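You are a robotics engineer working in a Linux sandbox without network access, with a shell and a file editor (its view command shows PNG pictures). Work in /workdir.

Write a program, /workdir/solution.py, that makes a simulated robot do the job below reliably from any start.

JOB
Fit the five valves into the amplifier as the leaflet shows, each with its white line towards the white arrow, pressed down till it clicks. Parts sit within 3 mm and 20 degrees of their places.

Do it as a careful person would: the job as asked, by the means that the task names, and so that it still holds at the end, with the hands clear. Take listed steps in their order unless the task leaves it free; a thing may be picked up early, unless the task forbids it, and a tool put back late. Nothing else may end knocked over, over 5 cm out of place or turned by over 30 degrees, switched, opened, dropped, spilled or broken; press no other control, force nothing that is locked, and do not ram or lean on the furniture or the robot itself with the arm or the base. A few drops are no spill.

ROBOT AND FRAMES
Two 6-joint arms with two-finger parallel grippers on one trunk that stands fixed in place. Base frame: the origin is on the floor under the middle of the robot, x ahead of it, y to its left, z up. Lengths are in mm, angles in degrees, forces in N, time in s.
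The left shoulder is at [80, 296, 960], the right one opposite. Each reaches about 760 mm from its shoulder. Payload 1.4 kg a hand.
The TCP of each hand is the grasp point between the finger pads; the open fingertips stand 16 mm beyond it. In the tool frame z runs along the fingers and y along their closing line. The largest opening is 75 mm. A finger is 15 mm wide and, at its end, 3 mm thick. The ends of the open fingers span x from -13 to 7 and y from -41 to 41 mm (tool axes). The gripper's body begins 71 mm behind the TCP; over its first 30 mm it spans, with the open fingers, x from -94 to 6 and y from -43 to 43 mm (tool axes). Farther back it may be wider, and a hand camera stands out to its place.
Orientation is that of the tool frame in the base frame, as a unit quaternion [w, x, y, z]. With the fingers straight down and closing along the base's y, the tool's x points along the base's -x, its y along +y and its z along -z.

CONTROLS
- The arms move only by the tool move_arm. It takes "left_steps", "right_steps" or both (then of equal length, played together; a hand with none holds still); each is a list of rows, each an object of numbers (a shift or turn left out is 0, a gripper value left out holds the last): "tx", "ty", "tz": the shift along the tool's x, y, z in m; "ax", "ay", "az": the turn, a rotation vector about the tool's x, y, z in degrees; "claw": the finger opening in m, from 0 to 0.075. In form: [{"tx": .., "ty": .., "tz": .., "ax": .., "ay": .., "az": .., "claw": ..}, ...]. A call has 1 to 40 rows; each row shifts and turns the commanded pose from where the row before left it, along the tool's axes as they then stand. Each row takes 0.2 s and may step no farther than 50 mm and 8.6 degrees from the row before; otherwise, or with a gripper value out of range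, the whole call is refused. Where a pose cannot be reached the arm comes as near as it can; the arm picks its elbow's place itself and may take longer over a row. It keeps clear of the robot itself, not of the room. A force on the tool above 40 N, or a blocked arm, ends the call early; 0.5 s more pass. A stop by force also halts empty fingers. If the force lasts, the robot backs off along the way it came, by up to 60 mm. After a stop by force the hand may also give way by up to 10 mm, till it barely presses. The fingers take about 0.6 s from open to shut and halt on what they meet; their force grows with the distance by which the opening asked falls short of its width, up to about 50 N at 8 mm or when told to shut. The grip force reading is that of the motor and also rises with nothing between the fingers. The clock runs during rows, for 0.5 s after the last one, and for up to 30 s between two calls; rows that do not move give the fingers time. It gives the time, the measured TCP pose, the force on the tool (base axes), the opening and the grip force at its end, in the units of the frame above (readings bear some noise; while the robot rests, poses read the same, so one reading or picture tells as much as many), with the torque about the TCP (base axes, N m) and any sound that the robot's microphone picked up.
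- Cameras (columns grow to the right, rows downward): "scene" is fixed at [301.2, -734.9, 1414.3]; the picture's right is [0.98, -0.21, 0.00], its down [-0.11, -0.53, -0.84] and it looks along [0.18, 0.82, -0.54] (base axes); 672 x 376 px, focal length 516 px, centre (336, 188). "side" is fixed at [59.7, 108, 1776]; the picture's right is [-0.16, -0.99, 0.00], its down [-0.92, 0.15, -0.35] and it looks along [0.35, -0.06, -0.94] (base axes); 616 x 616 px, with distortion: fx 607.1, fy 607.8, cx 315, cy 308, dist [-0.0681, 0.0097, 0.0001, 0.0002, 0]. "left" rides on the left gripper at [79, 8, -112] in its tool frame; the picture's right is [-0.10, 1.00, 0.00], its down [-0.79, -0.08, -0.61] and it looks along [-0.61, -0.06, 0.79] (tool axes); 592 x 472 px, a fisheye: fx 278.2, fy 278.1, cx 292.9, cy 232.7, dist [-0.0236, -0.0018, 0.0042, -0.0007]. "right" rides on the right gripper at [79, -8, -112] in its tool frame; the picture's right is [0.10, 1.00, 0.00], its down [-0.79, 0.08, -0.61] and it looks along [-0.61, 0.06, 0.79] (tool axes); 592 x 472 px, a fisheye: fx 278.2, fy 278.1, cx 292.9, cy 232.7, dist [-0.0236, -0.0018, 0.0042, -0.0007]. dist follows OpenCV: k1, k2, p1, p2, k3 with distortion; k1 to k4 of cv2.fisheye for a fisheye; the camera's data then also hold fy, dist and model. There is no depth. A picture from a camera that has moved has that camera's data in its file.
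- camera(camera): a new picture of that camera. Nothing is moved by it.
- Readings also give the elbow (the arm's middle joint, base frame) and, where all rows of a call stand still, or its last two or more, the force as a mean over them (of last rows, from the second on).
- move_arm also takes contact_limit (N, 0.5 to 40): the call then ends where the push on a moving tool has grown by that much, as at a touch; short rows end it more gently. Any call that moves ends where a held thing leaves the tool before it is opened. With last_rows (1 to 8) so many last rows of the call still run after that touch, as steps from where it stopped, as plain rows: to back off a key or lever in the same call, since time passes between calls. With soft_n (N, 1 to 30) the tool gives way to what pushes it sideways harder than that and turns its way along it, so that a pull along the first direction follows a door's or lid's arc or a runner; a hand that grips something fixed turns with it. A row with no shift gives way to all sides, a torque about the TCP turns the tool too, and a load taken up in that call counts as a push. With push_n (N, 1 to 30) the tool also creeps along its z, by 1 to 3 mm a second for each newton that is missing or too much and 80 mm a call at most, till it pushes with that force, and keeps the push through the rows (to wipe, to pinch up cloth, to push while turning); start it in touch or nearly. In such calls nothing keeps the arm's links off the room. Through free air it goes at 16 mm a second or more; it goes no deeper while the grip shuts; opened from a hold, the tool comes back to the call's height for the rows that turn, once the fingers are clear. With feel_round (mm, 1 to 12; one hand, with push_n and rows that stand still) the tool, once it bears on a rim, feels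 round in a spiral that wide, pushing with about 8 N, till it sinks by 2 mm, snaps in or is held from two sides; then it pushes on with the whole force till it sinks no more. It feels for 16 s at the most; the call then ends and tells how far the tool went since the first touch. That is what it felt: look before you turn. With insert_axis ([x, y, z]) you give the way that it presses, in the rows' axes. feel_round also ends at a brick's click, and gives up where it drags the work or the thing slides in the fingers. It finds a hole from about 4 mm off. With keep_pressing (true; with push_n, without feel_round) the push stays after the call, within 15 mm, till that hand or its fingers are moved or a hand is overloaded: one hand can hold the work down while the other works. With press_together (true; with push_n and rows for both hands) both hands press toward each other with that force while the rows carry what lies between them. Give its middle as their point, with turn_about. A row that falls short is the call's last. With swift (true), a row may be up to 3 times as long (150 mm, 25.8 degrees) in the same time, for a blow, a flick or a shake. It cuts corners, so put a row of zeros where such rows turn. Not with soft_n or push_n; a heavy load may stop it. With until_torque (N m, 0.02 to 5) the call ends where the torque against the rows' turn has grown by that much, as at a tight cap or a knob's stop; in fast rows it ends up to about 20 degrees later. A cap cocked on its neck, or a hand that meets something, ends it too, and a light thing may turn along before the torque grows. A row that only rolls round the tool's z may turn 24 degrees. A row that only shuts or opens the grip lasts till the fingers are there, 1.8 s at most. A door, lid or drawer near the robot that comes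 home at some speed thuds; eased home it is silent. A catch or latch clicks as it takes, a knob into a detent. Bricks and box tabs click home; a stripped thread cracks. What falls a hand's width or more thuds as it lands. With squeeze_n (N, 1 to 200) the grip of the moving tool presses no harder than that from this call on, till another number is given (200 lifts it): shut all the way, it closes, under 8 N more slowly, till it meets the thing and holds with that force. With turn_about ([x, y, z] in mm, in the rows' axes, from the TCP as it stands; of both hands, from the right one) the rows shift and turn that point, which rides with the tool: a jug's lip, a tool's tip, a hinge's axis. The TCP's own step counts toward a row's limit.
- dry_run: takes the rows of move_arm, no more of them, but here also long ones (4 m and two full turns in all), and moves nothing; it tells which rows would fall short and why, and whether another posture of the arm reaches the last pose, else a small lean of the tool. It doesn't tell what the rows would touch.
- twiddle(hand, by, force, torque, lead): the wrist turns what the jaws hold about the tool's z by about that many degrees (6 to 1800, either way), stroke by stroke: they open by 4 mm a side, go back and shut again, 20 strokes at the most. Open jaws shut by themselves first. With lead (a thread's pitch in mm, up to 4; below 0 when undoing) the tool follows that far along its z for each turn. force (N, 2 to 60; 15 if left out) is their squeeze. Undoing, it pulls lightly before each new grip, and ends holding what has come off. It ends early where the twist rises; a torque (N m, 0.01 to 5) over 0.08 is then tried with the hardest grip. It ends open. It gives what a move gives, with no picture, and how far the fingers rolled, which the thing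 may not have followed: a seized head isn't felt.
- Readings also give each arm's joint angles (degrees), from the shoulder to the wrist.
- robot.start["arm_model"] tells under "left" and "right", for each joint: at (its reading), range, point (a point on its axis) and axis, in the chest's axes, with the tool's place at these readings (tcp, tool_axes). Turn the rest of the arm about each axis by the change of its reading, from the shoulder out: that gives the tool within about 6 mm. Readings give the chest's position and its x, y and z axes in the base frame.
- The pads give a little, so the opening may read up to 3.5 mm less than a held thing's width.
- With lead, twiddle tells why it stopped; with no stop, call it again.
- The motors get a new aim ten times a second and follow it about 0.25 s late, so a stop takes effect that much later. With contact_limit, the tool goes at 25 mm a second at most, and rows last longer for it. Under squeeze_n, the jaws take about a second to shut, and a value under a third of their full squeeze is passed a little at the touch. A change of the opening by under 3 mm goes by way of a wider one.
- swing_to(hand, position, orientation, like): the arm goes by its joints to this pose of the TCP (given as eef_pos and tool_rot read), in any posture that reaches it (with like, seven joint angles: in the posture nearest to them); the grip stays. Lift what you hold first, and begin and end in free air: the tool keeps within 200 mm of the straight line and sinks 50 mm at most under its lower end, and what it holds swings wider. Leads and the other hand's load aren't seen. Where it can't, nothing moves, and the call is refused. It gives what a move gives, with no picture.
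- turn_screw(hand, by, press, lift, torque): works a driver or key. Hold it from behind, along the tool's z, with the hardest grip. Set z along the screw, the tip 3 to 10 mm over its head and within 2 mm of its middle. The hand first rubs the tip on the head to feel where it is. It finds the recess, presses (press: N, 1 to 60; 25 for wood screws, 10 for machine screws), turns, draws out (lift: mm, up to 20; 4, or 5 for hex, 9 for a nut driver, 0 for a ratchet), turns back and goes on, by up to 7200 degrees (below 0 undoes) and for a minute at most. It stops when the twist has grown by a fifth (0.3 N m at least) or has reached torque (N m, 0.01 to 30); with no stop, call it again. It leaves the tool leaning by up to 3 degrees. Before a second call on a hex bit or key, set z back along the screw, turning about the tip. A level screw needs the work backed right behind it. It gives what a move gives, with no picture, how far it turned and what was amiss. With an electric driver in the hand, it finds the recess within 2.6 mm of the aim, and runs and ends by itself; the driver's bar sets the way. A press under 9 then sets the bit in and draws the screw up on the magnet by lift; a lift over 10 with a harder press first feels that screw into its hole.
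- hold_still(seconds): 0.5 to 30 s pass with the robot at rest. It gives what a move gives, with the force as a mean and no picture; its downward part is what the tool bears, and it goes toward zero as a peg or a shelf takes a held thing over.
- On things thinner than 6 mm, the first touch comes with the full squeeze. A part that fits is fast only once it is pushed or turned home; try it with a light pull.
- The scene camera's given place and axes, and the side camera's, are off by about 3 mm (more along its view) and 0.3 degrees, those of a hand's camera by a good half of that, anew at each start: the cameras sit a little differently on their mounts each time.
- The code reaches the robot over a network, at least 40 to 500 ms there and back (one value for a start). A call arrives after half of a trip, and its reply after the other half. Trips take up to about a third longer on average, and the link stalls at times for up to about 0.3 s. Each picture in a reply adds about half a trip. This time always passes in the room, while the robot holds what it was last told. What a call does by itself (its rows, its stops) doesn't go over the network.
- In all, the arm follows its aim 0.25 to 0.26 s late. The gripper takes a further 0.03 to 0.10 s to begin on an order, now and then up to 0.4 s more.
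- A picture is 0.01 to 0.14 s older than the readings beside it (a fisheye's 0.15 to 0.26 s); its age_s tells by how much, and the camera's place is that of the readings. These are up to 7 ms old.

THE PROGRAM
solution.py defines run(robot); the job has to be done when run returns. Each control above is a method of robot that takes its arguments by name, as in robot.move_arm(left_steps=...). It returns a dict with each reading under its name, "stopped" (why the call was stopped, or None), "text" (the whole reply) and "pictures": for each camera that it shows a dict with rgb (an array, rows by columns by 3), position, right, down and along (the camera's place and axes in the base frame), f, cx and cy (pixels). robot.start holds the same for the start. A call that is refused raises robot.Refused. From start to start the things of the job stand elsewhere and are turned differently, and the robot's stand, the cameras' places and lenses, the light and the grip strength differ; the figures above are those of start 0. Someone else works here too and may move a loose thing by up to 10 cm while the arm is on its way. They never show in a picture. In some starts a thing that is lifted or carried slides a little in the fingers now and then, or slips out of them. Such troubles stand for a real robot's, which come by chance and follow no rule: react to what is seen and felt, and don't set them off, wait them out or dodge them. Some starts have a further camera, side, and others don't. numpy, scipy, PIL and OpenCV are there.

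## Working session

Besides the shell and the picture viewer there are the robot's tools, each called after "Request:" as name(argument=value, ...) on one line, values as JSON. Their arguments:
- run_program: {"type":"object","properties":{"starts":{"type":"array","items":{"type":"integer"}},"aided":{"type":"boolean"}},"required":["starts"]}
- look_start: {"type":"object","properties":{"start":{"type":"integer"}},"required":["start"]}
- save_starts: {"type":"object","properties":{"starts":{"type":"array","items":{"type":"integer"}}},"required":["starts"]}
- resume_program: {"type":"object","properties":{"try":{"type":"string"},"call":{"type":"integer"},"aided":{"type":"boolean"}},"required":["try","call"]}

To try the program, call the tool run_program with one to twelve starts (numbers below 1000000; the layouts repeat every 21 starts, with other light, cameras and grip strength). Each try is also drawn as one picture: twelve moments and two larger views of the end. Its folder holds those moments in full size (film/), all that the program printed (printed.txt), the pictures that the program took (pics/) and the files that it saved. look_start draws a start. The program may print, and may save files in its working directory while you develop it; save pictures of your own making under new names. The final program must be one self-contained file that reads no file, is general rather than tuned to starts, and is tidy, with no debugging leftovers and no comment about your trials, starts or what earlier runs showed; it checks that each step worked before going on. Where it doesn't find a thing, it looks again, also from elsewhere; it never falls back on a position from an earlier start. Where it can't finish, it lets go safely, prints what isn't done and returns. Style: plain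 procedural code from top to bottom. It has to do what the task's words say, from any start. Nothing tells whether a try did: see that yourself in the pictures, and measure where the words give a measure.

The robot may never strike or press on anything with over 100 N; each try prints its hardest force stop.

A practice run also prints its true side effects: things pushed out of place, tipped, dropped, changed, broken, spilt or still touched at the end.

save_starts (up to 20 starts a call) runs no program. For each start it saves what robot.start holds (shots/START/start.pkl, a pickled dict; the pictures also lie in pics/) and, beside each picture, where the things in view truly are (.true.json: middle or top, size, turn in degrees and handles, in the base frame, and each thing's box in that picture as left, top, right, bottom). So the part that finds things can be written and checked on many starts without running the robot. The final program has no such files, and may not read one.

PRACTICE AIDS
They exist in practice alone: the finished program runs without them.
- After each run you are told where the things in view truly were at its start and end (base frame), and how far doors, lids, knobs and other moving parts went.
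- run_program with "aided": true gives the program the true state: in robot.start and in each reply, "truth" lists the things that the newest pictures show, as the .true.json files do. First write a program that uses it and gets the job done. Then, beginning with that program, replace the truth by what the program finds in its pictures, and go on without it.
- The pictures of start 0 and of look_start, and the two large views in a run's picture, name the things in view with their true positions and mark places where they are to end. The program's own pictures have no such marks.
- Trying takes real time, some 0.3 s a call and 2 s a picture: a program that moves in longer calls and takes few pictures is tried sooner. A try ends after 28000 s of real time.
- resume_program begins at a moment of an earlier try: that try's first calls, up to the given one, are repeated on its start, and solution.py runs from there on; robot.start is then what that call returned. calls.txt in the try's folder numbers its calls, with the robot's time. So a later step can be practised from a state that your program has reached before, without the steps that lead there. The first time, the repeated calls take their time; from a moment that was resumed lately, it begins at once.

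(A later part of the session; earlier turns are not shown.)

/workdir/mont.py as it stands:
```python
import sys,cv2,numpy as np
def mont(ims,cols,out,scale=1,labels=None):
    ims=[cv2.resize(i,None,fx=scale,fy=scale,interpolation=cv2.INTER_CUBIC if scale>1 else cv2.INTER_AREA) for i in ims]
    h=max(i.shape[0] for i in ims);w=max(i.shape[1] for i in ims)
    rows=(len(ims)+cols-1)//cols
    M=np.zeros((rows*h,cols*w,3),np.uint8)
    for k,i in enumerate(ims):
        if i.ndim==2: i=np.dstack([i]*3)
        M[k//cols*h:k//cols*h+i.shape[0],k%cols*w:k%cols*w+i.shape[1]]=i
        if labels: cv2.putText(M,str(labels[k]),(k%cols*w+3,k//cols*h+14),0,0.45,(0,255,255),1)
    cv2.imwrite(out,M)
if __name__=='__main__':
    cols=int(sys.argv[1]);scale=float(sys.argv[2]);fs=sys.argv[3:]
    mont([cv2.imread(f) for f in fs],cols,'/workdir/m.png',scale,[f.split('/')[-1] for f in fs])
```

Request:
run_program(starts=[264,265,266,267,268,269,270,271,272,273,274,275])

```text
start 264: the program ran to its end; ended at 868 s after 450 calls; force stops 0; side effects: none; picture: runs/036_start264/film.png
truly, at the start (base frame, mm): small preamp valve middle [357.0, 106.0, 809.0], turned -63.0 degrees; small preamp valve middle [353.0, 216.0, 809.0], turned -118.0 degrees; brown based power valve middle [561.0, 160.0, 803.0], turned 61.0 degrees; brown based power valve middle [490.0, 269.0, 803.0], turned 0.0 degrees; tall rectifier valve middle [416.0, 53.0, 814.0], turned 50.0 degrees; valve rack middle [400.0, 166.0, 774.0], turned -88.0 degrees; memory stick middle [595.0, 335.0, 764.0], turned 70.0 degrees; valve amplifier middle [550.0, -150.0, 815.0], turned -90.0 degrees
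truly, at the end (base frame, mm): small preamp valve middle [527.0, -50.0, 841.0], turned -90.0 degrees; small preamp valve middle [527.0, -92.0, 841.0], turned -86.0 degrees; brown based power valve middle [527.0, -142.0, 857.0], turned -93.0 degrees; brown based power valve middle [526.0, -194.0, 858.0], turned -89.0 degrees; tall rectifier valve middle [527.0, -247.0, 867.0], turned -90.0 degrees; computer mouse middle [147.0, 593.0, 783.0], turned 8.0 degrees; mouse button middle [135.0, 616.0, 794.0], slid to -0.0 (shut 0.0, open 1.0); echo pedal footswitch middle [594.0, -485.0, 806.0], slid to -0.0 (shut 0.0, open 2.0); drive pedal footswitch middle [594.0, -365.0, 806.0], slid to -0.0 (shut 0.0, open 2.0); valve rack middle [400.0, 166.0, 774.0], turned -88.0 degrees; memory stick middle [595.0, 335.0, 764.0], turned 70.0 degrees; echo pedal middle [630.0, -485.0, 778.0], turned -90.0 degrees; drive pedal middle [630.0, -365.0, 778.0], turned -90.0 degrees; echo time knob middle [666.0, -468.0, 803.0], turned to 135.0 degrees (shut 0.0, open 270.0); echo mix knob middle [666.0, -502.0, 803.0], turned to 135.0 degrees (shut 0.0, open 270.0); drive tone knob middle [666.0, -382.0, 803.0], turned to 135.0 degrees (shut 0.0, open 270.0)
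truly, parts that move: mouse button slides from 0 (shut) to 1 (open) mm: -0 at the start, -0 to -0 on the way, -0 at the end; drive pedal footswitch slides from 0 (shut) to 2 (open) mm: -0 at the start, -0 to -0 on the way, -0 at the end; drive gain knob turns from 0 (shut) to 270 (open) degrees: 135 at the start, 135 to 135 on the way, 135 at the end; drive tone knob turns from 0 (shut) to 270 (open) degrees: 135 at the start, 135 to 135 on the way, 135 at the end; echo pedal footswitch slides from 0 (shut) to 2 (open) mm: -0 at the start, -0 to -0 on the way, -0 at the end; echo time knob turns from 0 (shut) to 270 (open) degrees: 135 at the start, 135 to 135 on the way, 135 at the end; echo mix knob turns from 0 (shut) to 270 (open) degrees: 135 at the start, 135 to 135 on the way, 135 at the end; spray bottle trigger turns from 0 (shut) to 20 (open) degrees: -0 at the start, -0 to -0 on the way, -0 at the end
All five valves have clicked home.

start 265: the program ran to its end; ended at 928 s after 488 calls; force stops 0; side effects: none; picture: runs/036_start265/film.png
truly, at the start (base frame, mm): small preamp valve middle [360.0, 79.0, 809.0], turned -70.0 degrees; small preamp valve middle [370.0, 189.0, 809.0], turned -125.0 degrees; brown based power valve middle [488.0, 300.0, 803.0], turned 32.0 degrees; brown based power valve middle [570.0, 243.0, 803.0], turned 94.0 degrees; tall rectifier valve middle [551.0, 112.0, 814.0], turned -49.0 degrees; mouse button middle [135.0, 616.0, 794.0], slid to -0.0 (shut 0.0, open 1.0); computer mouse middle [147.0, 593.0, 783.0], turned 8.0 degrees; scroll wheel middle [147.0, 629.0, 786.0], turned to 0.0 degrees (shut 0.0, open 360.0); valve rack middle [410.0, 133.0, 774.0], turned -95.0 degrees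; forward arrow key middle [15.0, 564.0, 769.0], slid to -0.0 (shut 0.0, open 2.0); second shift key middle [7.0, 582.0, 770.0], slid to -0.0 (shut 0.0, open 2.0); down arrow key middle [-3.0, 563.0, 769.0], slid to -0.0 (shut 0.0, open 2.0); enter key middle [1.0, 600.0, 772.0], slid to -0.0 (shut 0.0, open 2.0); hash key middle [6.0, 618.0, 773.0], slid to -0.0 (shut 0.0, open 2.0); back arrow key middle [-21.0, 561.0, 769.0], slid to -0.0 (shut 0.0, open 2.0); up arrow key middle [-18.0, 580.0, 770.0], slid to -0.0 (shut 0.0, open 2.0)
truly, at the end (base frame, mm): small preamp valve middle [527.0, -50.0, 841.0], turned -89.0 degrees; small preamp valve middle [526.0, -92.0, 841.0], turned -89.0 degrees; brown based power valve middle [527.0, -194.0, 856.0], turned -90.0 degrees; brown based power valve middle [527.0, -142.0, 857.0], turned -91.0 degrees; tall rectifier valve middle [527.0, -247.0, 867.0], turned -89.0 degrees; computer mouse middle [147.0, 593.0, 783.0], turned 8.0 degrees; drive pedal footswitch middle [594.0, -365.0, 806.0], slid to -0.0 (shut 0.0, open 2.0); memory stick middle [595.0, 335.0, 764.0], turned 70.0 degrees; echo pedal middle [630.0, -485.0, 778.0], turned -90.0 degrees; drive pedal middle [630.0, -365.0, 778.0], turned -90.0 degrees; valve rack middle [410.0, 133.0, 774.0], turned -95.0 degrees; echo time knob middle [666.0, -468.0, 803.0], turned to 135.0 degrees (shut 0.0, open 270.0); echo mix knob middle [666.0, -502.0, 803.0], turned to 135.0 degrees (shut 0.0, open 270.0); drive tone knob middle [666.0, -382.0, 803.0], turned to 135.0 degrees (shut 0.0, open 270.0); drive gain knob middle [666.0, -348.0, 803.0], turned to 135.0 degrees (shut 0.0, open 270.0); guitar pick middle [680.0, 399.0, 760.0], turned 0.0 degrees
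truly, parts that move: mouse button slides from 0 (shut) to 1 (open) mm: -0 at the start, -0 to -0 on the way, -0 at the end; scroll wheel turns from 0 (shut) to 360 (open) degrees: 0 at the start, 0 to 0 on the way, 0 at the end; forward arrow key slides from 0 (shut) to 2 (open) mm: -0 at the start, -0 to -0 on the way, -0 at the end; second shift key slides from 0 (shut) to 2 (open) mm: -0 at the start, -0 to -0 on the way, -0 at the end; down arrow key slides from 0 (shut) to 2 (open) mm: -0 at the start, -0 to -0 on the way, -0 at the end; enter key slides from 0 (shut) to 2 (open) mm: -0 at the start, -0 to -0 on the way, -0 at the end; hash key slides from 0 (shut) to 2 (open) mm: -0 at the start, -0 to -0 on the way, -0 at the end; back arrow key slides from 0 (shut) to 2 (open) mm: -0 at the start, -0 to -0 on the way, -0 at the end
All five valves have clicked home.

start 266: the program ran to its end; ended at 880 s after 463 calls; force stops 0; side effects: none; picture: runs/036_start266/film.png
truly, at the start (base frame, mm): small preamp valve middle [363.0, 175.0, 809.0], turned -73.0 degrees; small preamp valve middle [378.0, 284.0, 809.0], turned -128.0 degrees; brown based power valve middle [387.0, 348.0, 803.0], turned -78.0 degrees; brown based power valve middle [479.0, 376.0, 803.0], turned 103.0 degrees; tall rectifier valve middle [558.0, 268.0, 814.0], turned -149.0 degrees; drive pedal footswitch middle [594.0, -315.0, 806.0], slid to -0.0 (shut 0.0, open 2.0); mouse button middle [135.0, 666.0, 794.0], slid to -0.0 (shut 0.0, open 1.0); computer mouse middle [147.0, 643.0, 783.0], turned 8.0 degrees; drive pedal middle [630.0, -315.0, 778.0], turned -90.0 degrees; scroll wheel middle [147.0, 679.0, 786.0], turned to 0.0 degrees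 (shut 0.0, open 360.0); valve amplifier middle [550.0, -100.0, 815.0], turned -90.0 degrees; drive gain knob middle [666.0, -298.0, 803.0], turned to 135.0 degrees (shut 0.0, open 270.0); drive tone knob middle [666.0, -332.0, 803.0], turned to 135.0 degrees (shut 0.0, open 270.0); echo pedal middle [630.0, -435.0, 778.0], turned -90.0 degrees; forward arrow key middle [15.0, 614.0, 769.0], slid to -0.0 (shut 0.0, open 2.0); second shift key middle [7.0, 632.0, 770.0], slid to -0.0 (shut 0.0, open 2.0)
truly, at the end (base frame, mm): small preamp valve middle [527.0, 0.0, 842.0], turned -89.0 degrees; small preamp valve middle [527.0, -42.0, 841.0], turned -91.0 degrees; brown based power valve middle [527.0, -92.0, 857.0], turned -89.0 degrees; brown based power valve middle [526.0, -144.0, 857.0], turned -90.0 degrees; tall rectifier valve middle [527.0, -197.0, 867.0], turned -90.0 degrees; valve rack middle [415.0, 227.0, 774.0], turned -98.0 degrees; memory stick middle [595.0, 385.0, 764.0], turned 70.0 degrees; drive pedal footswitch middle [594.0, -315.0, 806.0], slid to -0.0 (shut 0.0, open 2.0); computer mouse middle [147.0, 643.0, 783.0], turned 8.0 degrees; mouse button middle [135.0, 666.0, 794.0], slid to -0.0 (shut 0.0, open 1.0); echo pedal middle [630.0, -435.0, 778.0], turned -90.0 degrees; echo mix knob middle [666.0, -452.0, 803.0], turned to 135.0 degrees (shut 0.0, open 270.0); echo time knob middle [666.0, -418.0, 803.0], turned to 135.0 degrees (shut 0.0, open 270.0); drive pedal middle [630.0, -315.0, 778.0], turned -90.0 degrees; drive tone knob middle [666.0, -332.0, 803.0], turned to 135.0 degrees (shut 0.0, open 270.0); guitar pick middle [680.0, 449.0, 760.0], turned 0.0 degrees
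truly, parts that move: drive pedal footswitch slides from 0 (shut) to 2 (open) mm: -0 at the start, -0 to -0 on the way, -0 at the end; mouse button slides from 0 (shut) to 1 (open) mm: -0 at the start, -0 to -0 on the way, -0 at the end; scroll wheel turns from 0 (shut) to 360 (open) degrees: 0 at the start, 0 to 0 on the way, 0 at the end; drive gain knob turns from 0 (shut) to 270 (open) degrees: 135 at the start, 135 to 135 on the way, 135 at the end; drive tone knob turns from 0 (shut) to 270 (open) degrees: 135 at the start, 135 to 135 on the way, 135 at the end; forward arrow key slides from 0 (shut) to 2 (open) mm: -0 at the start, -0 to -0 on the way, -0 at the end; second shift key slides from 0 (shut) to 2 (open) mm: -0 at the start, -0 to -0 on the way, -0 at the end; echo time knob turns from 0 (shut) to 270 (open) degrees: 135 at the start, 135 to 135 on the way, 135 at the end
All five valves have clicked home.

start 267: the program ran to its end; ended at 706 s after 363 calls; force stops 0; side effects: none; picture: runs/036_start267/film.png
truly, at the start (base frame, mm): small preamp valve middle [481.0, 139.0, 809.0], turned -67.0 degrees; small preamp valve middle [485.0, 249.0, 809.0], turned -122.0 degrees; brown based power valve middle [434.0, 173.0, 803.0], turned 142.0 degrees; brown based power valve middle [550.0, 48.0, 803.0], turned -66.0 degrees; tall rectifier valve middle [414.0, 23.0, 814.0], turned 45.0 degrees; valve rack middle [528.0, 196.0, 774.0], turned -92.0 degrees; memory stick middle [595.0, 335.0, 764.0], turned 70.0 degrees; valve amplifier middle [550.0, -150.0, 815.0], turned -90.0 degrees; computer mouse middle [147.0, 593.0, 783.0], turned 8.0 degrees; guitar pick middle [680.0, 399.0, 760.0], turned 0.0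 degrees
truly, at the end (base frame, mm): small preamp valve middle [527.0, -50.0, 841.0], turned -94.0 degrees; small preamp valve middle [527.0, -92.0, 841.0], turned -92.0 degrees; brown based power valve middle [527.0, -194.0, 857.0], turned -89.0 degrees; brown based power valve middle [527.0, -142.0, 857.0], turned -90.0 degrees; tall rectifier valve middle [527.0, -247.0, 867.0], turned -91.0 degrees; computer mouse middle [147.0, 593.0, 783.0], turned 8.0 degrees; drive pedal footswitch middle [594.0, -365.0, 806.0], slid to -0.0 (shut 0.0, open 2.0); memory stick middle [595.0, 335.0, 764.0], turned 70.0 degrees; echo pedal middle [630.0, -485.0, 778.0], turned -90.0 degrees; valve rack middle [528.0, 196.0, 774.0], turned -92.0 degrees; drive pedal middle [630.0, -365.0, 778.0], turned -90.0 degrees; echo time knob middle [666.0, -468.0, 803.0], turned to 135.0 degrees (shut 0.0, open 270.0); echo mix knob middle [666.0, -502.0, 803.0], turned to 135.0 degrees (shut 0.0, open 270.0); drive tone knob middle [666.0, -382.0, 803.0], turned to 135.0 degrees (shut 0.0, open 270.0); drive gain knob middle [666.0, -348.0, 803.0], turned to 135.0 degrees (shut 0.0, open 270.0); guitar pick middle [680.0, 399.0, 760.0], turned 0.0 degrees
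truly, parts that move: scroll wheel turns from 0 (shut) to 360 (open) degrees: 0 at the start, 0 to 0 on the way, 0 at the end; drive pedal footswitch slides from 0 (shut) to 2 (open) mm: -0 at the start, -0 to -0 on the way, -0 at the end; drive gain knob turns from 0 (shut) to 270 (open) degrees: 135 at the start, 135 to 135 on the way, 135 at the end; drive tone knob turns from 0 (shut) to 270 (open) degrees: 135 at the start, 135 to 135 on the way, 135 at the end; echo pedal footswitch slides from 0 (shut) to 2 (open) mm: -0 at the start, -0 to -0 on the way, -0 at the end; echo time knob turns from 0 (shut) to 270 (open) degrees: 135 at the start, 135 to 135 on the way, 135 at the end; echo mix knob turns from 0 (shut) to 270 (open) degrees: 135 at the start, 135 to 135 on the way, 135 at the end; capo jaw turns from 0 (shut) to 25 (open) degrees: -0 at the start, -0 to -0 on the way, -0 at the end
All five valves have clicked home.

start 268: the program ran to its end; ended at 770 s after 363 calls; force stops 0; side effects: none; picture: runs/036_start268/film.png
truly, at the start (base frame, mm): small preamp valve middle [426.0, 185.0, 809.0], turned -75.0 degrees; small preamp valve middle [445.0, 293.0, 809.0], turned -130.0 degrees; brown based power valve middle [334.0, 233.0, 803.0], turned -3.0 degrees; brown based power valve middle [448.0, 70.0, 803.0], turned -68.0 degrees; tall rectifier valve middle [560.0, 109.0, 814.0], turned -80.0 degrees; valve rack middle [481.0, 234.0, 774.0], turned -100.0 degrees; valve amplifier middle [550.0, -100.0, 815.0], turned -90.0 degrees; memory stick middle [595.0, 385.0, 764.0], turned 70.0 degrees
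truly, at the end (base frame, mm): small preamp valve middle [527.0, 0.0, 841.0], turned -90.0 degrees; small preamp valve middle [527.0, -42.0, 841.0], turned -91.0 degrees; brown based power valve middle [527.0, -144.0, 857.0], turned -89.0 degrees; brown based power valve middle [527.0, -92.0, 857.0], turned -90.0 degrees; tall rectifier valve middle [527.0, -197.0, 867.0], turned -90.0 degrees; echo pedal footswitch middle [594.0, -435.0, 806.0], slid to -0.0 (shut 0.0, open 2.0); valve rack middle [481.0, 234.0, 774.0], turned -100.0 degrees; drive pedal footswitch middle [594.0, -315.0, 806.0], slid to -0.0 (shut 0.0, open 2.0); computer mouse middle [147.0, 643.0, 783.0], turned 8.0 degrees; memory stick middle [595.0, 385.0, 764.0], turned 70.0 degrees; echo pedal middle [630.0, -435.0, 778.0], turned -90.0 degrees; echo mix knob middle [666.0, -452.0, 803.0], turned to 135.0 degrees (shut 0.0, open 270.0); echo time knob middle [666.0, -418.0, 803.0], turned to 135.0 degrees (shut 0.0, open 270.0); drive pedal middle [630.0, -315.0, 778.0], turned -90.0 degrees; drive tone knob middle [666.0, -332.0, 803.0], turned to 135.0 degrees (shut 0.0, open 270.0); drive gain knob middle [666.0, -298.0, 803.0], turned to 135.0 degrees (shut 0.0, open 270.0)
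truly, parts that move: drive pedal footswitch slides from 0 (shut) to 2 (open) mm: -0 at the start, -0 to -0 on the way, -0 at the end; drive gain knob turns from 0 (shut) to 270 (open) degrees: 135 at the start, 135 to 135 on the way, 135 at the end; drive tone knob turns from 0 (shut) to 270 (open) degrees: 135 at the start, 135 to 135 on the way, 135 at the end; echo pedal footswitch slides from 0 (shut) to 2 (open) mm: -0 at the start, -0 to -0 on the way, -0 at the end; echo time knob turns from 0 (shut) to 270 (open) degrees: 135 at the start, 135 to 135 on the way, 135 at the end; echo mix knob turns from 0 (shut) to 270 (open) degrees: 135 at the start, 135 to 135 on the way, 135 at the end
All five valves have clicked home.

start 269: the program ran to its end; ended at 912 s after 476 calls; force stops 0; side effects: none; picture: runs/036_start269/film.png
truly, at the start (base frame, mm): small preamp valve middle [388.0, 174.0, 809.0], turned -77.0 degrees; small preamp valve middle [410.0, 282.0, 809.0], turned -132.0 degrees; brown based power valve middle [535.0, 207.0, 803.0], turned 84.0 degrees; brown based power valve middle [517.0, 121.0, 803.0], turned 177.0 degrees; tall rectifier valve middle [420.0, 41.0, 814.0], turned 164.0 degrees; mouse button middle [135.0, 616.0, 794.0], slid to -0.0 (shut 0.0, open 1.0); computer mouse middle [147.0, 593.0, 783.0], turned 8.0 degrees; scroll wheel middle [147.0, 629.0, 786.0], turned to 0.0 degrees (shut 0.0, open 360.0); forward arrow key middle [15.0, 564.0, 769.0], slid to -0.0 (shut 0.0, open 2.0); second shift key middle [7.0, 582.0, 770.0], slid to -0.0 (shut 0.0, open 2.0); down arrow key middle [-3.0, 563.0, 769.0], slid to -0.0 (shut 0.0, open 2.0); enter key middle [1.0, 600.0, 772.0],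 slid to -0.0 (shut 0.0, open 2.0); hash key middle [6.0, 618.0, 773.0], slid to -0.0 (shut 0.0, open 2.0); back arrow key middle [-21.0, 561.0, 769.0], slid to -0.0 (shut 0.0, open 2.0); up arrow key middle [-18.0, 580.0, 770.0], slid to -0.0 (shut 0.0, open 2.0); backspace key middle [0.0, 636.0, 774.0], slid to -0.0 (shut 0.0, open 2.0)
truly, at the end (base frame, mm): small preamp valve middle [526.0, -50.0, 841.0], turned -86.0 degrees; small preamp valve middle [527.0, -92.0, 841.0], turned -89.0 degrees; brown based power valve middle [527.0, -194.0, 857.0], turned -89.0 degrees; brown based power valve middle [527.0, -142.0, 857.0], turned -89.0 degrees; tall rectifier valve middle [528.0, -247.0, 867.0], turned -90.0 degrees; computer mouse middle [147.0, 593.0, 783.0], turned 8.0 degrees; echo pedal footswitch middle [594.0, -485.0, 806.0], slid to -0.0 (shut 0.0, open 2.0); valve rack middle [444.0, 222.0, 774.0], turned -102.0 degrees; drive pedal footswitch middle [594.0, -365.0, 806.0], slid to -0.0 (shut 0.0, open 2.0); memory stick middle [595.0, 335.0, 764.0], turned 70.0 degrees; echo pedal middle [630.0, -485.0, 778.0], turned -90.0 degrees; drive pedal middle [630.0, -365.0, 778.0], turned -90.0 degrees; echo time knob middle [666.0, -468.0, 803.0], turned to 135.0 degrees (shut 0.0, open 270.0); echo mix knob middle [666.0, -502.0, 803.0], turned to 135.0 degrees (shut 0.0, open 270.0); drive tone knob middle [666.0, -382.0, 803.0], turned to 135.0 degrees (shut 0.0, open 270.0); drive gain knob middle [666.0, -348.0, 803.0], turned to 135.0 degrees (shut 0.0, open 270.0)
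truly, parts that move: mouse button slides from 0 (shut) to 1 (open) mm: -0 at the start, -0 to -0 on the way, -0 at the end; scroll wheel turns from 0 (shut) to 360 (open) degrees: 0 at the start, 0 to 0 on the way, 0 at the end; forward arrow key slides from 0 (shut) to 2 (open) mm: -0 at the start, -0 to -0 on the way, -0 at the end; second shift key slides from 0 (shut) to 2 (open) mm: -0 at the start, -0 to -0 on the way, -0 at the end; down arrow key slides from 0 (shut) to 2 (open) mm: -0 at the start, -0 to -0 on the way, -0 at the end; enter key slides from 0 (shut) to 2 (open) mm: -0 at the start, -0 to -0 on the way, -0 at the end; hash key slides from 0 (shut) to 2 (open) mm: -0 at the start, -0 to -0 on the way, -0 at the end; back arrow key slides from 0 (shut) to 2 (open) mm: -0 at the start, -0 to -0 on the way, -0 at the end
All five valves have clicked home.

start 270: the program ran to its end; ended at 1579 s after 772 calls; force stops 0; side effects: none; picture: runs/036_start270/film.png
truly, at the start (base frame, mm): small preamp valve middle [474.0, 148.0, 809.0], turned -76.0 degrees; small preamp valve middle [494.0, 256.0, 809.0], turned -131.0 degrees; brown based power valve middle [488.0, 318.0, 804.0], turned 48.0 degrees; brown based power valve middle [593.0, 64.0, 803.0], turned 34.0 degrees; tall rectifier valve middle [481.0, 39.0, 814.0], turned 129.0 degrees; mouse button middle [235.0, 616.0, 794.0], slid to -0.0 (shut 0.0, open 1.0); computer mouse middle [247.0, 593.0, 783.0], turned 8.0 degrees; scroll wheel middle [247.0, 629.0, 786.0], turned to 0.0 degrees (shut 0.0, open 360.0); forward arrow key middle [115.0, 564.0, 769.0], slid to -0.0 (shut 0.0, open 2.0); second shift key middle [107.0, 582.0, 770.0], slid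 to -0.0 (shut 0.0, open 2.0); down arrow key middle [97.0, 563.0, 769.0], slid to -0.0 (shut 0.0, open 2.0); enter key middle [101.0, 600.0, 772.0], slid to -0.0 (shut 0.0, open 2.0); back arrow key middle [79.0, 561.0, 769.0], slid to -0.0 (shut 0.0, open 2.0); hash key middle [106.0, 618.0, 773.0], slid to -0.0 (shut 0.0, open 2.0); up arrow key middle [82.0, 580.0, 770.0], slid to -0.0 (shut 0.0, open 2.0); menu key middle [60.0, 560.0, 769.0], slid to -0.0 (shut 0.0, open 2.0)
truly, at the end (base frame, mm): small preamp valve middle [627.0, -50.0, 841.0], turned -90.0 degrees; small preamp valve middle [627.0, -92.0, 842.0], turned -89.0 degrees; brown based power valve middle [626.0, -194.0, 857.0], turned -90.0 degrees; brown based power valve middle [627.0, -142.0, 857.0], turned -91.0 degrees; tall rectifier valve middle [627.0, -247.0, 867.0], turned -91.0 degrees; computer mouse middle [247.0, 593.0, 783.0], turned 8.0 degrees; mouse button middle [235.0, 616.0, 794.0], slid to -0.0 (shut 0.0, open 1.0); scroll wheel middle [247.0, 629.0, 786.0], turned to 0.0 degrees (shut 0.0, open 360.0); valve rack middle [529.0, 196.0, 774.0], turned -101.0 degrees; echo pedal footswitch middle [694.0, -485.0, 806.0], slid to -0.0 (shut 0.0, open 2.0); drive pedal footswitch middle [694.0, -365.0, 806.0], slid to -0.0 (shut 0.0, open 2.0)
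truly, parts that move: mouse button slides from 0 (shut) to 1 (open) mm: -0 at the start, -0 to -0 on the way, -0 at the end; scroll wheel turns from 0 (shut) to 360 (open) degrees: 0 at the start, 0 to 0 on the way, 0 at the end; forward arrow key slides from 0 (shut) to 2 (open) mm: -0 at the start, -0 to -0 on the way, -0 at the end; second shift key slides from 0 (shut) to 2 (open) mm: -0 at the start, -0 to -0 on the way, -0 at the end; down arrow key slides from 0 (shut) to 2 (open) mm: -0 at the start, -0 to -0 on the way, -0 at the end; enter key slides from 0 (shut) to 2 (open) mm: -0 at the start, -0 to -0 on the way, -0 at the end; back arrow key slides from 0 (shut) to 2 (open) mm: -0 at the start, -0 to -0 on the way, -0 at the end; hash key slides from 0 (shut) to 2 (open) mm: -0 at the start, -0 to -0 on the way, -0 at the end
All five valves have clicked home.

start 271: the program ran to its end; ended at 952 s after 486 calls; force stops 0; side effects: none; picture: runs/036_start271/film.png
truly, at the start (base frame, mm): small preamp valve middle [468.0, 116.0, 809.0], turned -51.0 degrees; small preamp valve middle [442.0, 223.0, 809.0], turned -106.0 degrees; brown based power valve middle [327.0, 245.0, 803.0], turned 172.0 degrees; brown based power valve middle [339.0, 130.0, 803.0], turned 63.0 degrees; tall rectifier valve middle [399.0, 286.0, 814.0], turned -140.0 degrees; valve rack middle [498.0, 183.0, 774.0], turned -76.0 degrees; valve amplifier middle [550.0, -100.0, 815.0], turned -90.0 degrees; memory stick middle [595.0, 385.0, 764.0], turned 70.0 degrees; computer mouse middle [147.0, 643.0, 783.0], turned 8.0 degrees
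truly, at the end (base frame, mm): small preamp valve middle [527.0, 0.0, 841.0], turned -90.0 degrees; small preamp valve middle [527.0, -42.0, 841.0], turned -92.0 degrees; brown based power valve middle [527.0, -144.0, 857.0], turned -89.0 degrees; brown based power valve middle [527.0, -92.0, 857.0], turned -90.0 degrees; tall rectifier valve middle [527.0, -197.0, 867.0], turned -90.0 degrees; memory stick middle [595.0, 385.0, 764.0], turned 70.0 degrees; valve rack middle [498.0, 183.0, 774.0], turned -76.0 degrees; drive pedal footswitch middle [594.0, -315.0, 806.0], slid to -0.0 (shut 0.0, open 2.0); echo pedal middle [630.0, -435.0, 778.0], turned -90.0 degrees; echo mix knob middle [666.0, -452.0, 803.0], turned to 135.0 degrees (shut 0.0, open 270.0); echo time knob middle [666.0, -418.0, 803.0], turned to 135.0 degrees (shut 0.0, open 270.0); guitar pick middle [680.0, 449.0, 760.0], turned 0.0 degrees; drive pedal middle [630.0, -315.0, 778.0], turned -90.0 degrees; drive tone knob middle [666.0, -332.0, 803.0], turned to 135.0 degrees (shut 0.0, open 270.0); drive gain knob middle [666.0, -298.0, 803.0], turned to 135.0 degrees (shut 0.0, open 270.0)
truly, parts that move: mouse button slides from 0 (shut) to 1 (open) mm: -0 at the start, -0 to -0 on the way, -0 at the end; scroll wheel turns from 0 (shut) to 360 (open) degrees: 0 at the start, 0 to 0 on the way, 0 at the end; forward arrow key slides from 0 (shut) to 2 (open) mm: -0 at the start, -0 to -0 on the way, -0 at the end; drive pedal footswitch slides from 0 (shut) to 2 (open) mm: -0 at the start, -0 to -0 on the way, -0 at the end; drive gain knob turns from 0 (shut) to 270 (open) degrees: 135 at the start, 135 to 135 on the way, 135 at the end; drive tone knob turns from 0 (shut) to 270 (open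) degrees: 135 at the start, 135 to 135 on the way, 135 at the end; echo pedal footswitch slides from 0 (shut) to 2 (open) mm: -0 at the start, -0 to -0 on the way, -0 at the end; echo mix knob turns from 0 (shut) to 270 (open) degrees: 135 at the start, 135 to 135 on the way, 135 at the end
All five valves have clicked home.

start 272: the program ran to its end; ended at 881 s after 466 calls; force stops 0; side effects: none; picture: runs/036_start272/film.png
truly, at the start (base frame, mm): small preamp valve middle [397.0, 117.0, 809.0], turned -65.0 degrees; small preamp valve middle [397.0, 227.0, 809.0], turned -120.0 degrees; brown based power valve middle [570.0, 202.0, 803.0], turned 17.0 degrees; brown based power valve middle [548.0, 294.0, 803.0], turned 106.0 degrees; tall rectifier valve middle [330.0, 140.0, 814.0], turned 125.0 degrees; drive pedal footswitch middle [594.0, -365.0, 806.0], slid to -0.0 (shut 0.0, open 2.0); valve amplifier middle [550.0, -150.0, 815.0], turned -90.0 degrees; drive pedal middle [630.0, -365.0, 778.0], turned -90.0 degrees; echo pedal footswitch middle [594.0, -485.0, 806.0], slid to -0.0 (shut 0.0, open 2.0); drive gain knob middle [666.0, -348.0, 803.0], turned to 135.0 degrees (shut 0.0, open 270.0); valve rack middle [442.0, 175.0, 774.0], turned -90.0 degrees; drive tone knob middle [666.0, -382.0, 803.0], turned to 135.0 degrees (shut 0.0, open 270.0); echo pedal middle [630.0, -485.0, 778.0], turned -90.0 degrees; echo time knob middle [666.0, -468.0, 803.0], turned to 135.0 degrees (shut 0.0, open 270.0); patch lead plug middle [699.0, -381.0, 778.0], turned -90.0 degrees; echo mix knob middle [666.0, -502.0, 803.0], turned to 135.0 degrees (shut 0.0, open 270.0)
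truly, at the end (base frame, mm): small preamp valve middle [527.0, -50.0, 841.0], turned -88.0 degrees; small preamp valve middle [526.0, -92.0, 841.0], turned -87.0 degrees; brown based power valve middle [526.0, -142.0, 857.0], turned -90.0 degrees; brown based power valve middle [527.0, -194.0, 857.0], turned -89.0 degrees; tall rectifier valve middle [527.0, -247.0, 867.0], turned -90.0 degrees; computer mouse middle [147.0, 593.0, 783.0], turned 8.0 degrees; echo pedal footswitch middle [594.0, -485.0, 806.0], slid to -0.0 (shut 0.0, open 2.0); mouse button middle [135.0, 616.0, 794.0], slid to -0.0 (shut 0.0, open 1.0); drive pedal footswitch middle [594.0, -365.0, 806.0], slid to -0.0 (shut 0.0, open 2.0); valve rack middle [442.0, 175.0, 774.0], turned -90.0 degrees; memory stick middle [595.0, 335.0, 764.0], turned 70.0 degrees; echo pedal middle [630.0, -485.0, 778.0], turned -90.0 degrees; drive pedal middle [630.0, -365.0, 778.0], turned -90.0 degrees; echo time knob middle [666.0, -468.0, 803.0], turned to 135.0 degrees (shut 0.0, open 270.0); echo mix knob middle [666.0, -502.0, 803.0], turned to 135.0 degrees (shut 0.0, open 270.0); drive tone knob middle [666.0, -382.0, 803.0], turned to 135.0 degrees (shut 0.0, open 270.0)
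truly, parts that move: drive pedal footswitch slides from 0 (shut) to 2 (open) mm: -0 at the start, -0 to -0 on the way, -0 at the end; echo pedal footswitch slides from 0 (shut) to 2 (open) mm: -0 at the start, -0 to -0 on the way, -0 at the end; drive gain knob turns from 0 (shut) to 270 (open) degrees: 135 at the start, 135 to 135 on the way, 135 at the end; drive tone knob turns from 0 (shut) to 270 (open) degrees: 135 at the start, 135 to 135 on the way, 135 at the end; echo time knob turns from 0 (shut) to 270 (open) degrees: 135 at the start, 135 to 135 on the way, 135 at the end; echo mix knob turns from 0 (shut) to 270 (open) degrees: 135 at the start, 135 to 135 on the way, 135 at the end; mouse button slides from 0 (shut) to 1 (open) mm: -0 at the start, -0 to -0 on the way, -0 at the end; scroll wheel turns from 0 (shut) to 360 (open) degrees: 0 at the start, 0 to 0 on the way, 0 at the end
All five valves have clicked home.

start 273: the program ran to its end; ended at 1263 s after 622 calls; force stops 0; side effects: none; picture: runs/036_start273/film.png
truly, at the start (base frame, mm): small preamp valve middle [401.0, 137.0, 809.0], turned -61.0 degrees; small preamp valve middle [394.0, 247.0, 809.0], turned -116.0 degrees; brown based power valve middle [315.0, 124.0, 803.0], turned 92.0 degrees; brown based power valve middle [598.0, 198.0, 776.0], turned 101.0 degrees; tall rectifier valve middle [344.0, 37.0, 814.0], turned 103.0 degrees; valve rack middle [443.0, 198.0, 774.0], turned -86.0 degrees; memory stick middle [595.0, 335.0, 764.0], turned 70.0 degrees; valve amplifier middle [550.0, -150.0, 815.0], turned -90.0 degrees
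truly, at the end (base frame, mm): small preamp valve middle [527.0, -50.0, 841.0], turned -88.0 degrees; small preamp valve middle [527.0, -92.0, 841.0], turned -91.0 degrees; brown based power valve middle [527.0, -142.0, 857.0], turned -91.0 degrees; brown based power valve middle [527.0, -194.0, 857.0], turned -90.0 degrees; tall rectifier valve middle [527.0, -247.0, 867.0], turned -91.0 degrees; echo pedal footswitch middle [594.0, -485.0, 806.0], slid to -0.0 (shut 0.0, open 2.0); computer mouse middle [147.0, 593.0, 783.0], turned 8.0 degrees; drive pedal footswitch middle [594.0, -365.0, 806.0], slid to -0.0 (shut 0.0, open 2.0); mouse button middle [135.0, 616.0, 794.0], slid to -0.0 (shut 0.0, open 1.0); valve rack middle [443.0, 198.0, 774.0], turned -86.0 degrees; memory stick middle [595.0, 335.0, 764.0], turned 70.0 degrees; echo pedal middle [630.0, -485.0, 778.0], turned -90.0 degrees; drive pedal middle [630.0, -365.0, 778.0], turned -90.0 degrees; echo time knob middle [666.0, -468.0, 803.0], turned to 135.0 degrees (shut 0.0, open 270.0); drive tone knob middle [666.0, -382.0, 803.0], turned to 135.0 degrees (shut 0.0, open 270.0); echo mix knob middle [666.0, -502.0, 803.0], turned to 135.0 degrees (shut 0.0, open 270.0)
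truly, parts that move: mouse button slides from 0 (shut) to 1 (open) mm: -0 at the start, -0 to -0 on the way, -0 at the end; scroll wheel turns from 0 (shut) to 360 (open) degrees: 0 at the start, 0 to 0 on the way, 0 at the end; forward arrow key slides from 0 (shut) to 2 (open) mm: -0 at the start, -0 to -0 on the way, -0 at the end; second shift key slides from 0 (shut) to 2 (open) mm: -0 at the start, -0 to -0 on the way, -0 at the end; down arrow key slides from 0 (shut) to 2 (open) mm: -0 at the start, -0 to -0 on the way, -0 at the end; enter key slides from 0 (shut) to 2 (open) mm: -0 at the start, -0 to -0 on the way, -0 at the end; drive pedal footswitch slides from 0 (shut) to 2 (open) mm: -0 at the start, -0 to -0 on the way, -0 at the end; drive gain knob turns from 0 (shut) to 270 (open) degrees: 135 at the start, 135 to 135 on the way, 135 at the end
All five valves have clicked home.

start 274: the program ran to its end; ended at 923 s after 450 calls; force stops 0; side effects: none; picture: runs/036_start274/film.png
truly, at the start (base frame, mm): small preamp valve middle [387.0, 138.0, 809.0], turned -65.0 degrees; small preamp valve middle [386.0, 248.0, 809.0], turned -120.0 degrees; brown based power valve middle [333.0, 313.0, 803.0], turned 63.0 degrees; brown based power valve middle [317.0, 138.0, 803.0], turned 95.0 degrees; tall rectifier valve middle [565.0, 172.0, 814.0], turned -140.0 degrees; drive pedal footswitch middle [594.0, -315.0, 806.0], slid to -0.0 (shut 0.0, open 2.0); echo pedal footswitch middle [594.0, -435.0, 806.0], slid to -0.0 (shut 0.0, open 2.0); drive pedal middle [630.0, -315.0, 778.0], turned -90.0 degrees; valve amplifier middle [550.0, -100.0, 815.0], turned -90.0 degrees; valve rack middle [431.0, 196.0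, 774.0], turned -90.0 degrees; drive gain knob middle [666.0, -298.0, 803.0], turned to 135.0 degrees (shut 0.0, open 270.0); drive tone knob middle [666.0, -332.0, 803.0], turned to 135.0 degrees (shut 0.0, open 270.0); echo pedal middle [630.0, -435.0, 778.0], turned -90.0 degrees; echo time knob middle [666.0, -418.0, 803.0], turned to 135.0 degrees (shut 0.0, open 270.0); echo mix knob middle [666.0, -452.0, 803.0], turned to 135.0 degrees (shut 0.0, open 270.0); patch lead plug middle [699.0, -331.0, 778.0], turned -90.0 degrees
truly, at the end (base frame, mm): small preamp valve middle [527.0, 0.0, 841.0], turned -90.0 degrees; small preamp valve middle [527.0, -42.0, 841.0], turned -91.0 degrees; brown based power valve middle [527.0, -144.0, 857.0], turned -88.0 degrees; brown based power valve middle [527.0, -92.0, 857.0], turned -90.0 degrees; tall rectifier valve middle [527.0, -197.0, 867.0], turned -90.0 degrees; echo pedal footswitch middle [594.0, -435.0, 806.0], slid to -0.0 (shut 0.0, open 2.0); drive pedal footswitch middle [594.0, -315.0, 806.0], slid to -0.0 (shut 0.0, open 2.0); valve rack middle [431.0, 196.0, 774.0], turned -90.0 degrees; memory stick middle [595.0, 385.0, 764.0], turned 70.0 degrees; computer mouse middle [147.0, 643.0, 783.0], turned 8.0 degrees; echo pedal middle [630.0, -435.0, 778.0], turned -90.0 degrees; mouse button middle [135.0, 666.0, 794.0], slid to -0.0 (shut 0.0, open 1.0); echo mix knob middle [666.0, -452.0, 803.0], turned to 135.0 degrees (shut 0.0, open 270.0); echo time knob middle [666.0, -418.0, 803.0], turned to 135.0 degrees (shut 0.0, open 270.0); drive pedal middle [630.0, -315.0, 778.0], turned -90.0 degrees; drive tone knob middle [666.0, -332.0, 803.0], turned to 135.0 degrees (shut 0.0, open 270.0)
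truly, parts that move: drive pedal footswitch slides from 0 (shut) to 2 (open) mm: -0 at the start, -0 to -0 on the way, -0 at the end; echo pedal footswitch slides from 0 (shut) to 2 (open) mm: -0 at the start, -0 to -0 on the way, -0 at the end; drive gain knob turns from 0 (shut) to 270 (open) degrees: 135 at the start, 135 to 135 on the way, 135 at the end; drive tone knob turns from 0 (shut) to 270 (open) degrees: 135 at the start, 135 to 135 on the way, 135 at the end; echo time knob turns from 0 (shut) to 270 (open) degrees: 135 at the start, 135 to 135 on the way, 135 at the end; echo mix knob turns from 0 (shut) to 270 (open) degrees: 135 at the start, 135 to 135 on the way, 135 at the end; mouse button slides from 0 (shut) to 1 (open) mm: -0 at the start, -0 to -0 on the way, -0 at the end; top pedestal drawer slides from 0 (shut) to 455 (open) mm: 0 at the start, 0 to 0 on the way, 0 at the end
All five valves have clicked home.

start 275: the program ran to its end; ended at 877 s after 455 calls; force stops 0; side effects: none; picture: runs/036_start275/film.png
truly, at the start (base frame, mm): small preamp valve middle [426.0, 241.0, 809.0], turned -69.0 degrees; small preamp valve middle [435.0, 351.0, 809.0], turned -124.0 degrees; brown based power valve middle [600.0, 207.0, 803.0], turned -129.0 degrees; brown based power valve middle [391.0, 411.0, 803.0], turned -92.0 degrees; tall rectifier valve middle [497.0, 131.0, 814.0], turned 94.0 degrees; valve rack middle [476.0, 295.0, 774.0], turned -94.0 degrees; computer mouse middle [197.0, 693.0, 783.0], turned 8.0 degrees; valve amplifier middle [600.0, -50.0, 815.0], turned -90.0 degrees; memory stick middle [645.0, 435.0, 764.0], turned 70.0 degrees; mouse button middle [185.0, 716.0, 794.0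], slid to -0.0 (shut 0.0, open 1.0); scroll wheel middle [197.0, 729.0, 786.0], turned to 0.0 degrees (shut 0.0, open 360.0); forward arrow key middle [65.0, 664.0, 769.0], slid to -0.0 (shut 0.0, open 2.0)
truly, at the end (base frame, mm): small preamp valve middle [577.0, 50.0, 841.0], turned -94.0 degrees; small preamp valve middle [576.0, 7.0, 841.0], turned -94.0 degrees; brown based power valve middle [576.0, -42.0, 857.0], turned -90.0 degrees; brown based power valve middle [577.0, -94.0, 857.0], turned -89.0 degrees; tall rectifier valve middle [577.0, -147.0, 867.0], turned -90.0 degrees; valve rack middle [476.0, 295.0, 774.0], turned -94.0 degrees; computer mouse middle [197.0, 693.0, 783.0], turned 8.0 degrees; echo pedal footswitch middle [644.0, -385.0, 806.0], slid to -0.0 (shut 0.0, open 2.0); memory stick middle [645.0, 435.0, 764.0], turned 70.0 degrees; drive pedal footswitch middle [644.0, -265.0, 806.0], slid to -0.0 (shut 0.0, open 2.0); echo pedal middle [680.0, -385.0, 778.0], turned -90.0 degrees; echo mix knob middle [716.0, -402.0, 803.0], turned to 135.0 degrees (shut 0.0, open 270.0)
truly, parts that move: mouse button slides from 0 (shut) to 1 (open) mm: -0 at the start, -0 to -0 on the way, -0 at the end; scroll wheel turns from 0 (shut) to 360 (open) degrees: 0 at the start, 0 to 0 on the way, 0 at the end; forward arrow key slides from 0 (shut) to 2 (open) mm: -0 at the start, -0 to -0 on the way, -0 at the end; down arrow key slides from 0 (shut) to 2 (open) mm: -0 at the start, -0 to -0 on the way, -0 at the end; second shift key slides from 0 (shut) to 2 (open) mm: -0 at the start, -0 to -0 on the way, -0 at the end; drive pedal footswitch slides from 0 (shut) to 2 (open) mm: -0 at the start, -0 to -0 on the way, -0 at the end; drive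 gain knob turns from 0 (shut) to 270 (open) degrees: 135 at the start, 135 to 135 on the way, 135 at the end; drive tone knob turns from 0 (shut) to 270 (open) degrees: 135 at the start, 135 to 135 on the way, 135 at the end
All five valves have clicked home.
```

```bash
cd /workdir; ls runs/036_start270; head -12 runs/036_start270/calls.txt | cut -c1-220; for d in runs/036_start*; do echo $d $(wc -l < $d/calls.txt) $(grep -ciE "thud|stopp|left the|slip" $d/calls.txt); done; cat t89.py; cat t90.py
```

```text
calls.txt
film
film.png
pics
printed.txt
solution.py
1 1.2 s move_arm
2 4.3 s move_arm
3 5.3 s move_arm
4 10.0 s move_arm
5 10.4 s camera
6 16.6 s move_arm
7 19.8 s move_arm
8 20.2 s camera
9 23.7 s move_arm
10 26.9 s move_arm
11 27.3 s camera
12 30.1 s move_arm
runs/036_start264 450 0
runs/036_start265 488 0
runs/036_start266 463 0
runs/036_start267 363 0
runs/036_start268 363 0
runs/036_start269 476 0
runs/036_start270 772 0
runs/036_start271 486 0
runs/036_start272 466 0
runs/036_start273 622 0
runs/036_start274 450 0
runs/036_start275 455 0
import glob,json,re,sys,numpy as np,os
d=sys.argv[1]
C=[float(l.split()[1]) for l in open(f'runs/{d}/calls.txt') if 'camera' in l]
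F=sorted((f for f in glob.glob(f'runs/{d}/pics/*.json') if not os.path.basename(f).startswith('000')),key=lambda f:int(os.path.basename(f).split('_')[0]))
runs=[]
for t,f in zip(C,F):
    j=json.load(open(f));p=np.array(j['position']);h=f.split('_')[-1][0];n=int(os.path.basename(f).split('_')[0])
    k='r' if h=='r' else 'l'
    if runs and (t-runs[-1][1]<14): runs[-1][1]=t;runs[-1][2].append((n,h,p))
    else: runs.append([t,t,[(n,h,p)]])
for a,b,P in runs:
    if a<float(sys.argv[2]): print('%d-%d'%(a,b),P[0][0],P[-1][0],''.join(x[1] for x in P),P[-1][2].round().astype(int))
import glob,sys,cv2,numpy as np
from mont import mont
d=sys.argv[1];ims=[];lab=[]
have=sorted(int(f.split('/')[-1].split('_')[0]) for f in glob.glob(f'runs/{d}/pics/*.png'))
for n in map(int,sys.argv[2:]):
    n=min(have,key=lambda k:abs(k-n));f=glob.glob(f'runs/{d}/pics/{n:03d}_*.png')[0]
    im=cv2.imread(f)[::-1,::-1][190:420,150:450];im=(255*(im/255.)**.75).astype(np.uint8);ims.append(cv2.resize(im,None,fx=1.1,fy=1.1,interpolation=cv2.INTER_CUBIC));lab.append(f.split('/')[-1][:-4])
mont(ims,4,'m.png',labels=lab)
```

View /workdir/runs/036_start270/film.png

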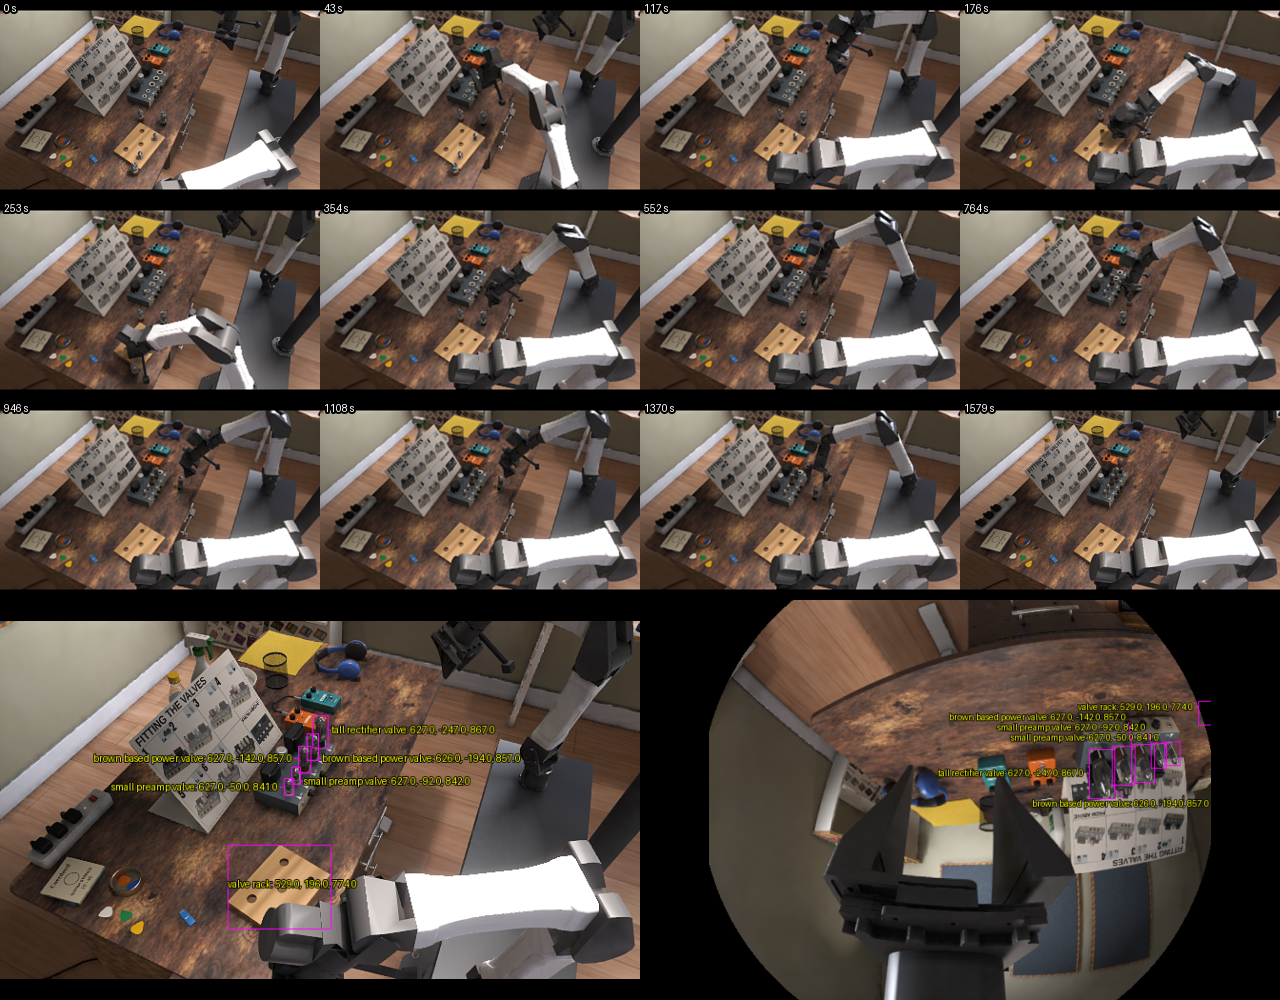

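```bash
cd /workdir && python3 t89.py 036_start270 2000; echo; python3 t89.py 036_start273 2000
```

```text
10-27 6 14 rrr [ 426 -120  988]
42-91 22 52 lllllllr [ 286 -198 1055]
128-128 59 59 l [316 214 945]
148-180 66 86 rrrrrr [351  88 883]
194-207 92 102 lrlrlrl [510 211 959]
224-224 113 113 r [497 -81 927]
239-284 119 145 llllllll [356 -50 870]
325-356 165 184 rrrrrr [ 363 -118  871]
372-397 189 207 lrlrlrlr [ 500 -134  937]
412-469 212 247 lllllllllll [427 -17 880]
511-551 267 288 rrrrrrr [ 473 -282  895]
567-612 294 322 lrlrlrlrlrlr [ 490 -165  956]
628-692 330 366 llllllllllll [358 -54 887]
732-764 385 403 rrrrrr [ 454 -191  907]
781-829 408 436 lrlrlrlrlrlr [ 496 -234  968]
845-851 443 447 ll [394 105 989]
872-915 452 475 rrrrrrrr [ 491 -356  882]
945-994 492 518 rrrrrrrrr [ 421 -339  894]
1025-1075 536 563 rrrrrrrrr [ 468 -358  881]
1105-1161 579 609 rrrrrrrrrr [ 532 -262  893]
1192-1246 626 656 rrrrrrrrrr [ 388 -312  895]
1274-1323 672 698 rrrrrrrrr [ 488 -274  893]
1351-1412 713 746 rrrrrrrrrrr [ 387 -315  882]
1442-1501 764 796 rrrrrrrrrrr [441 -98 901]
1519-1560 802 825 lrlrlrlrlr [ 492 -262  976]

9-27 6 14 rrr [ 327 -118  987]
42-77 22 45 lllllll [ 157   41 1057]
92-92 53 53 r [ 186 -197 1057]
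130-137 60 63 ll [344 169 993]
157-218 71 113 rrrrrrrrlrlrlrl [429 215 965]
234-292 123 157 rlllllllll [ 258 -100  858]
334-375 179 207 rrrrrrrrr [ 307 -228  893]
389-406 213 227 lrlrlrlrl [352 127 963]
422-495 236 276 rlllllllllll [ 288 -110  884]
534-577 295 319 rrrrrrrr [314  -3 922]
594-699 325 387 lrlrlrlrlrlrlllllllll [357 -57 849]
738-738 405 405 r [ 231 -216  932]
752-800 409 438 rrrrrrrrrr [ 422 -282  827]
830-838 455 458 rr [ 329 -174 1008]
858-903 463 487 llllllll [280 -69 876]
943-974 506 524 rrrrrr [307 -25 917]
991-1097 529 589 lrlrlrlrlrlrlllllllll [ 291 -105  887]
1138-1177 609 632 rrrrrrrr [306 -18 919]
1194-1248 638 673 lrlrlrlrlrlrlrlr [ 406 -270 1008]
```

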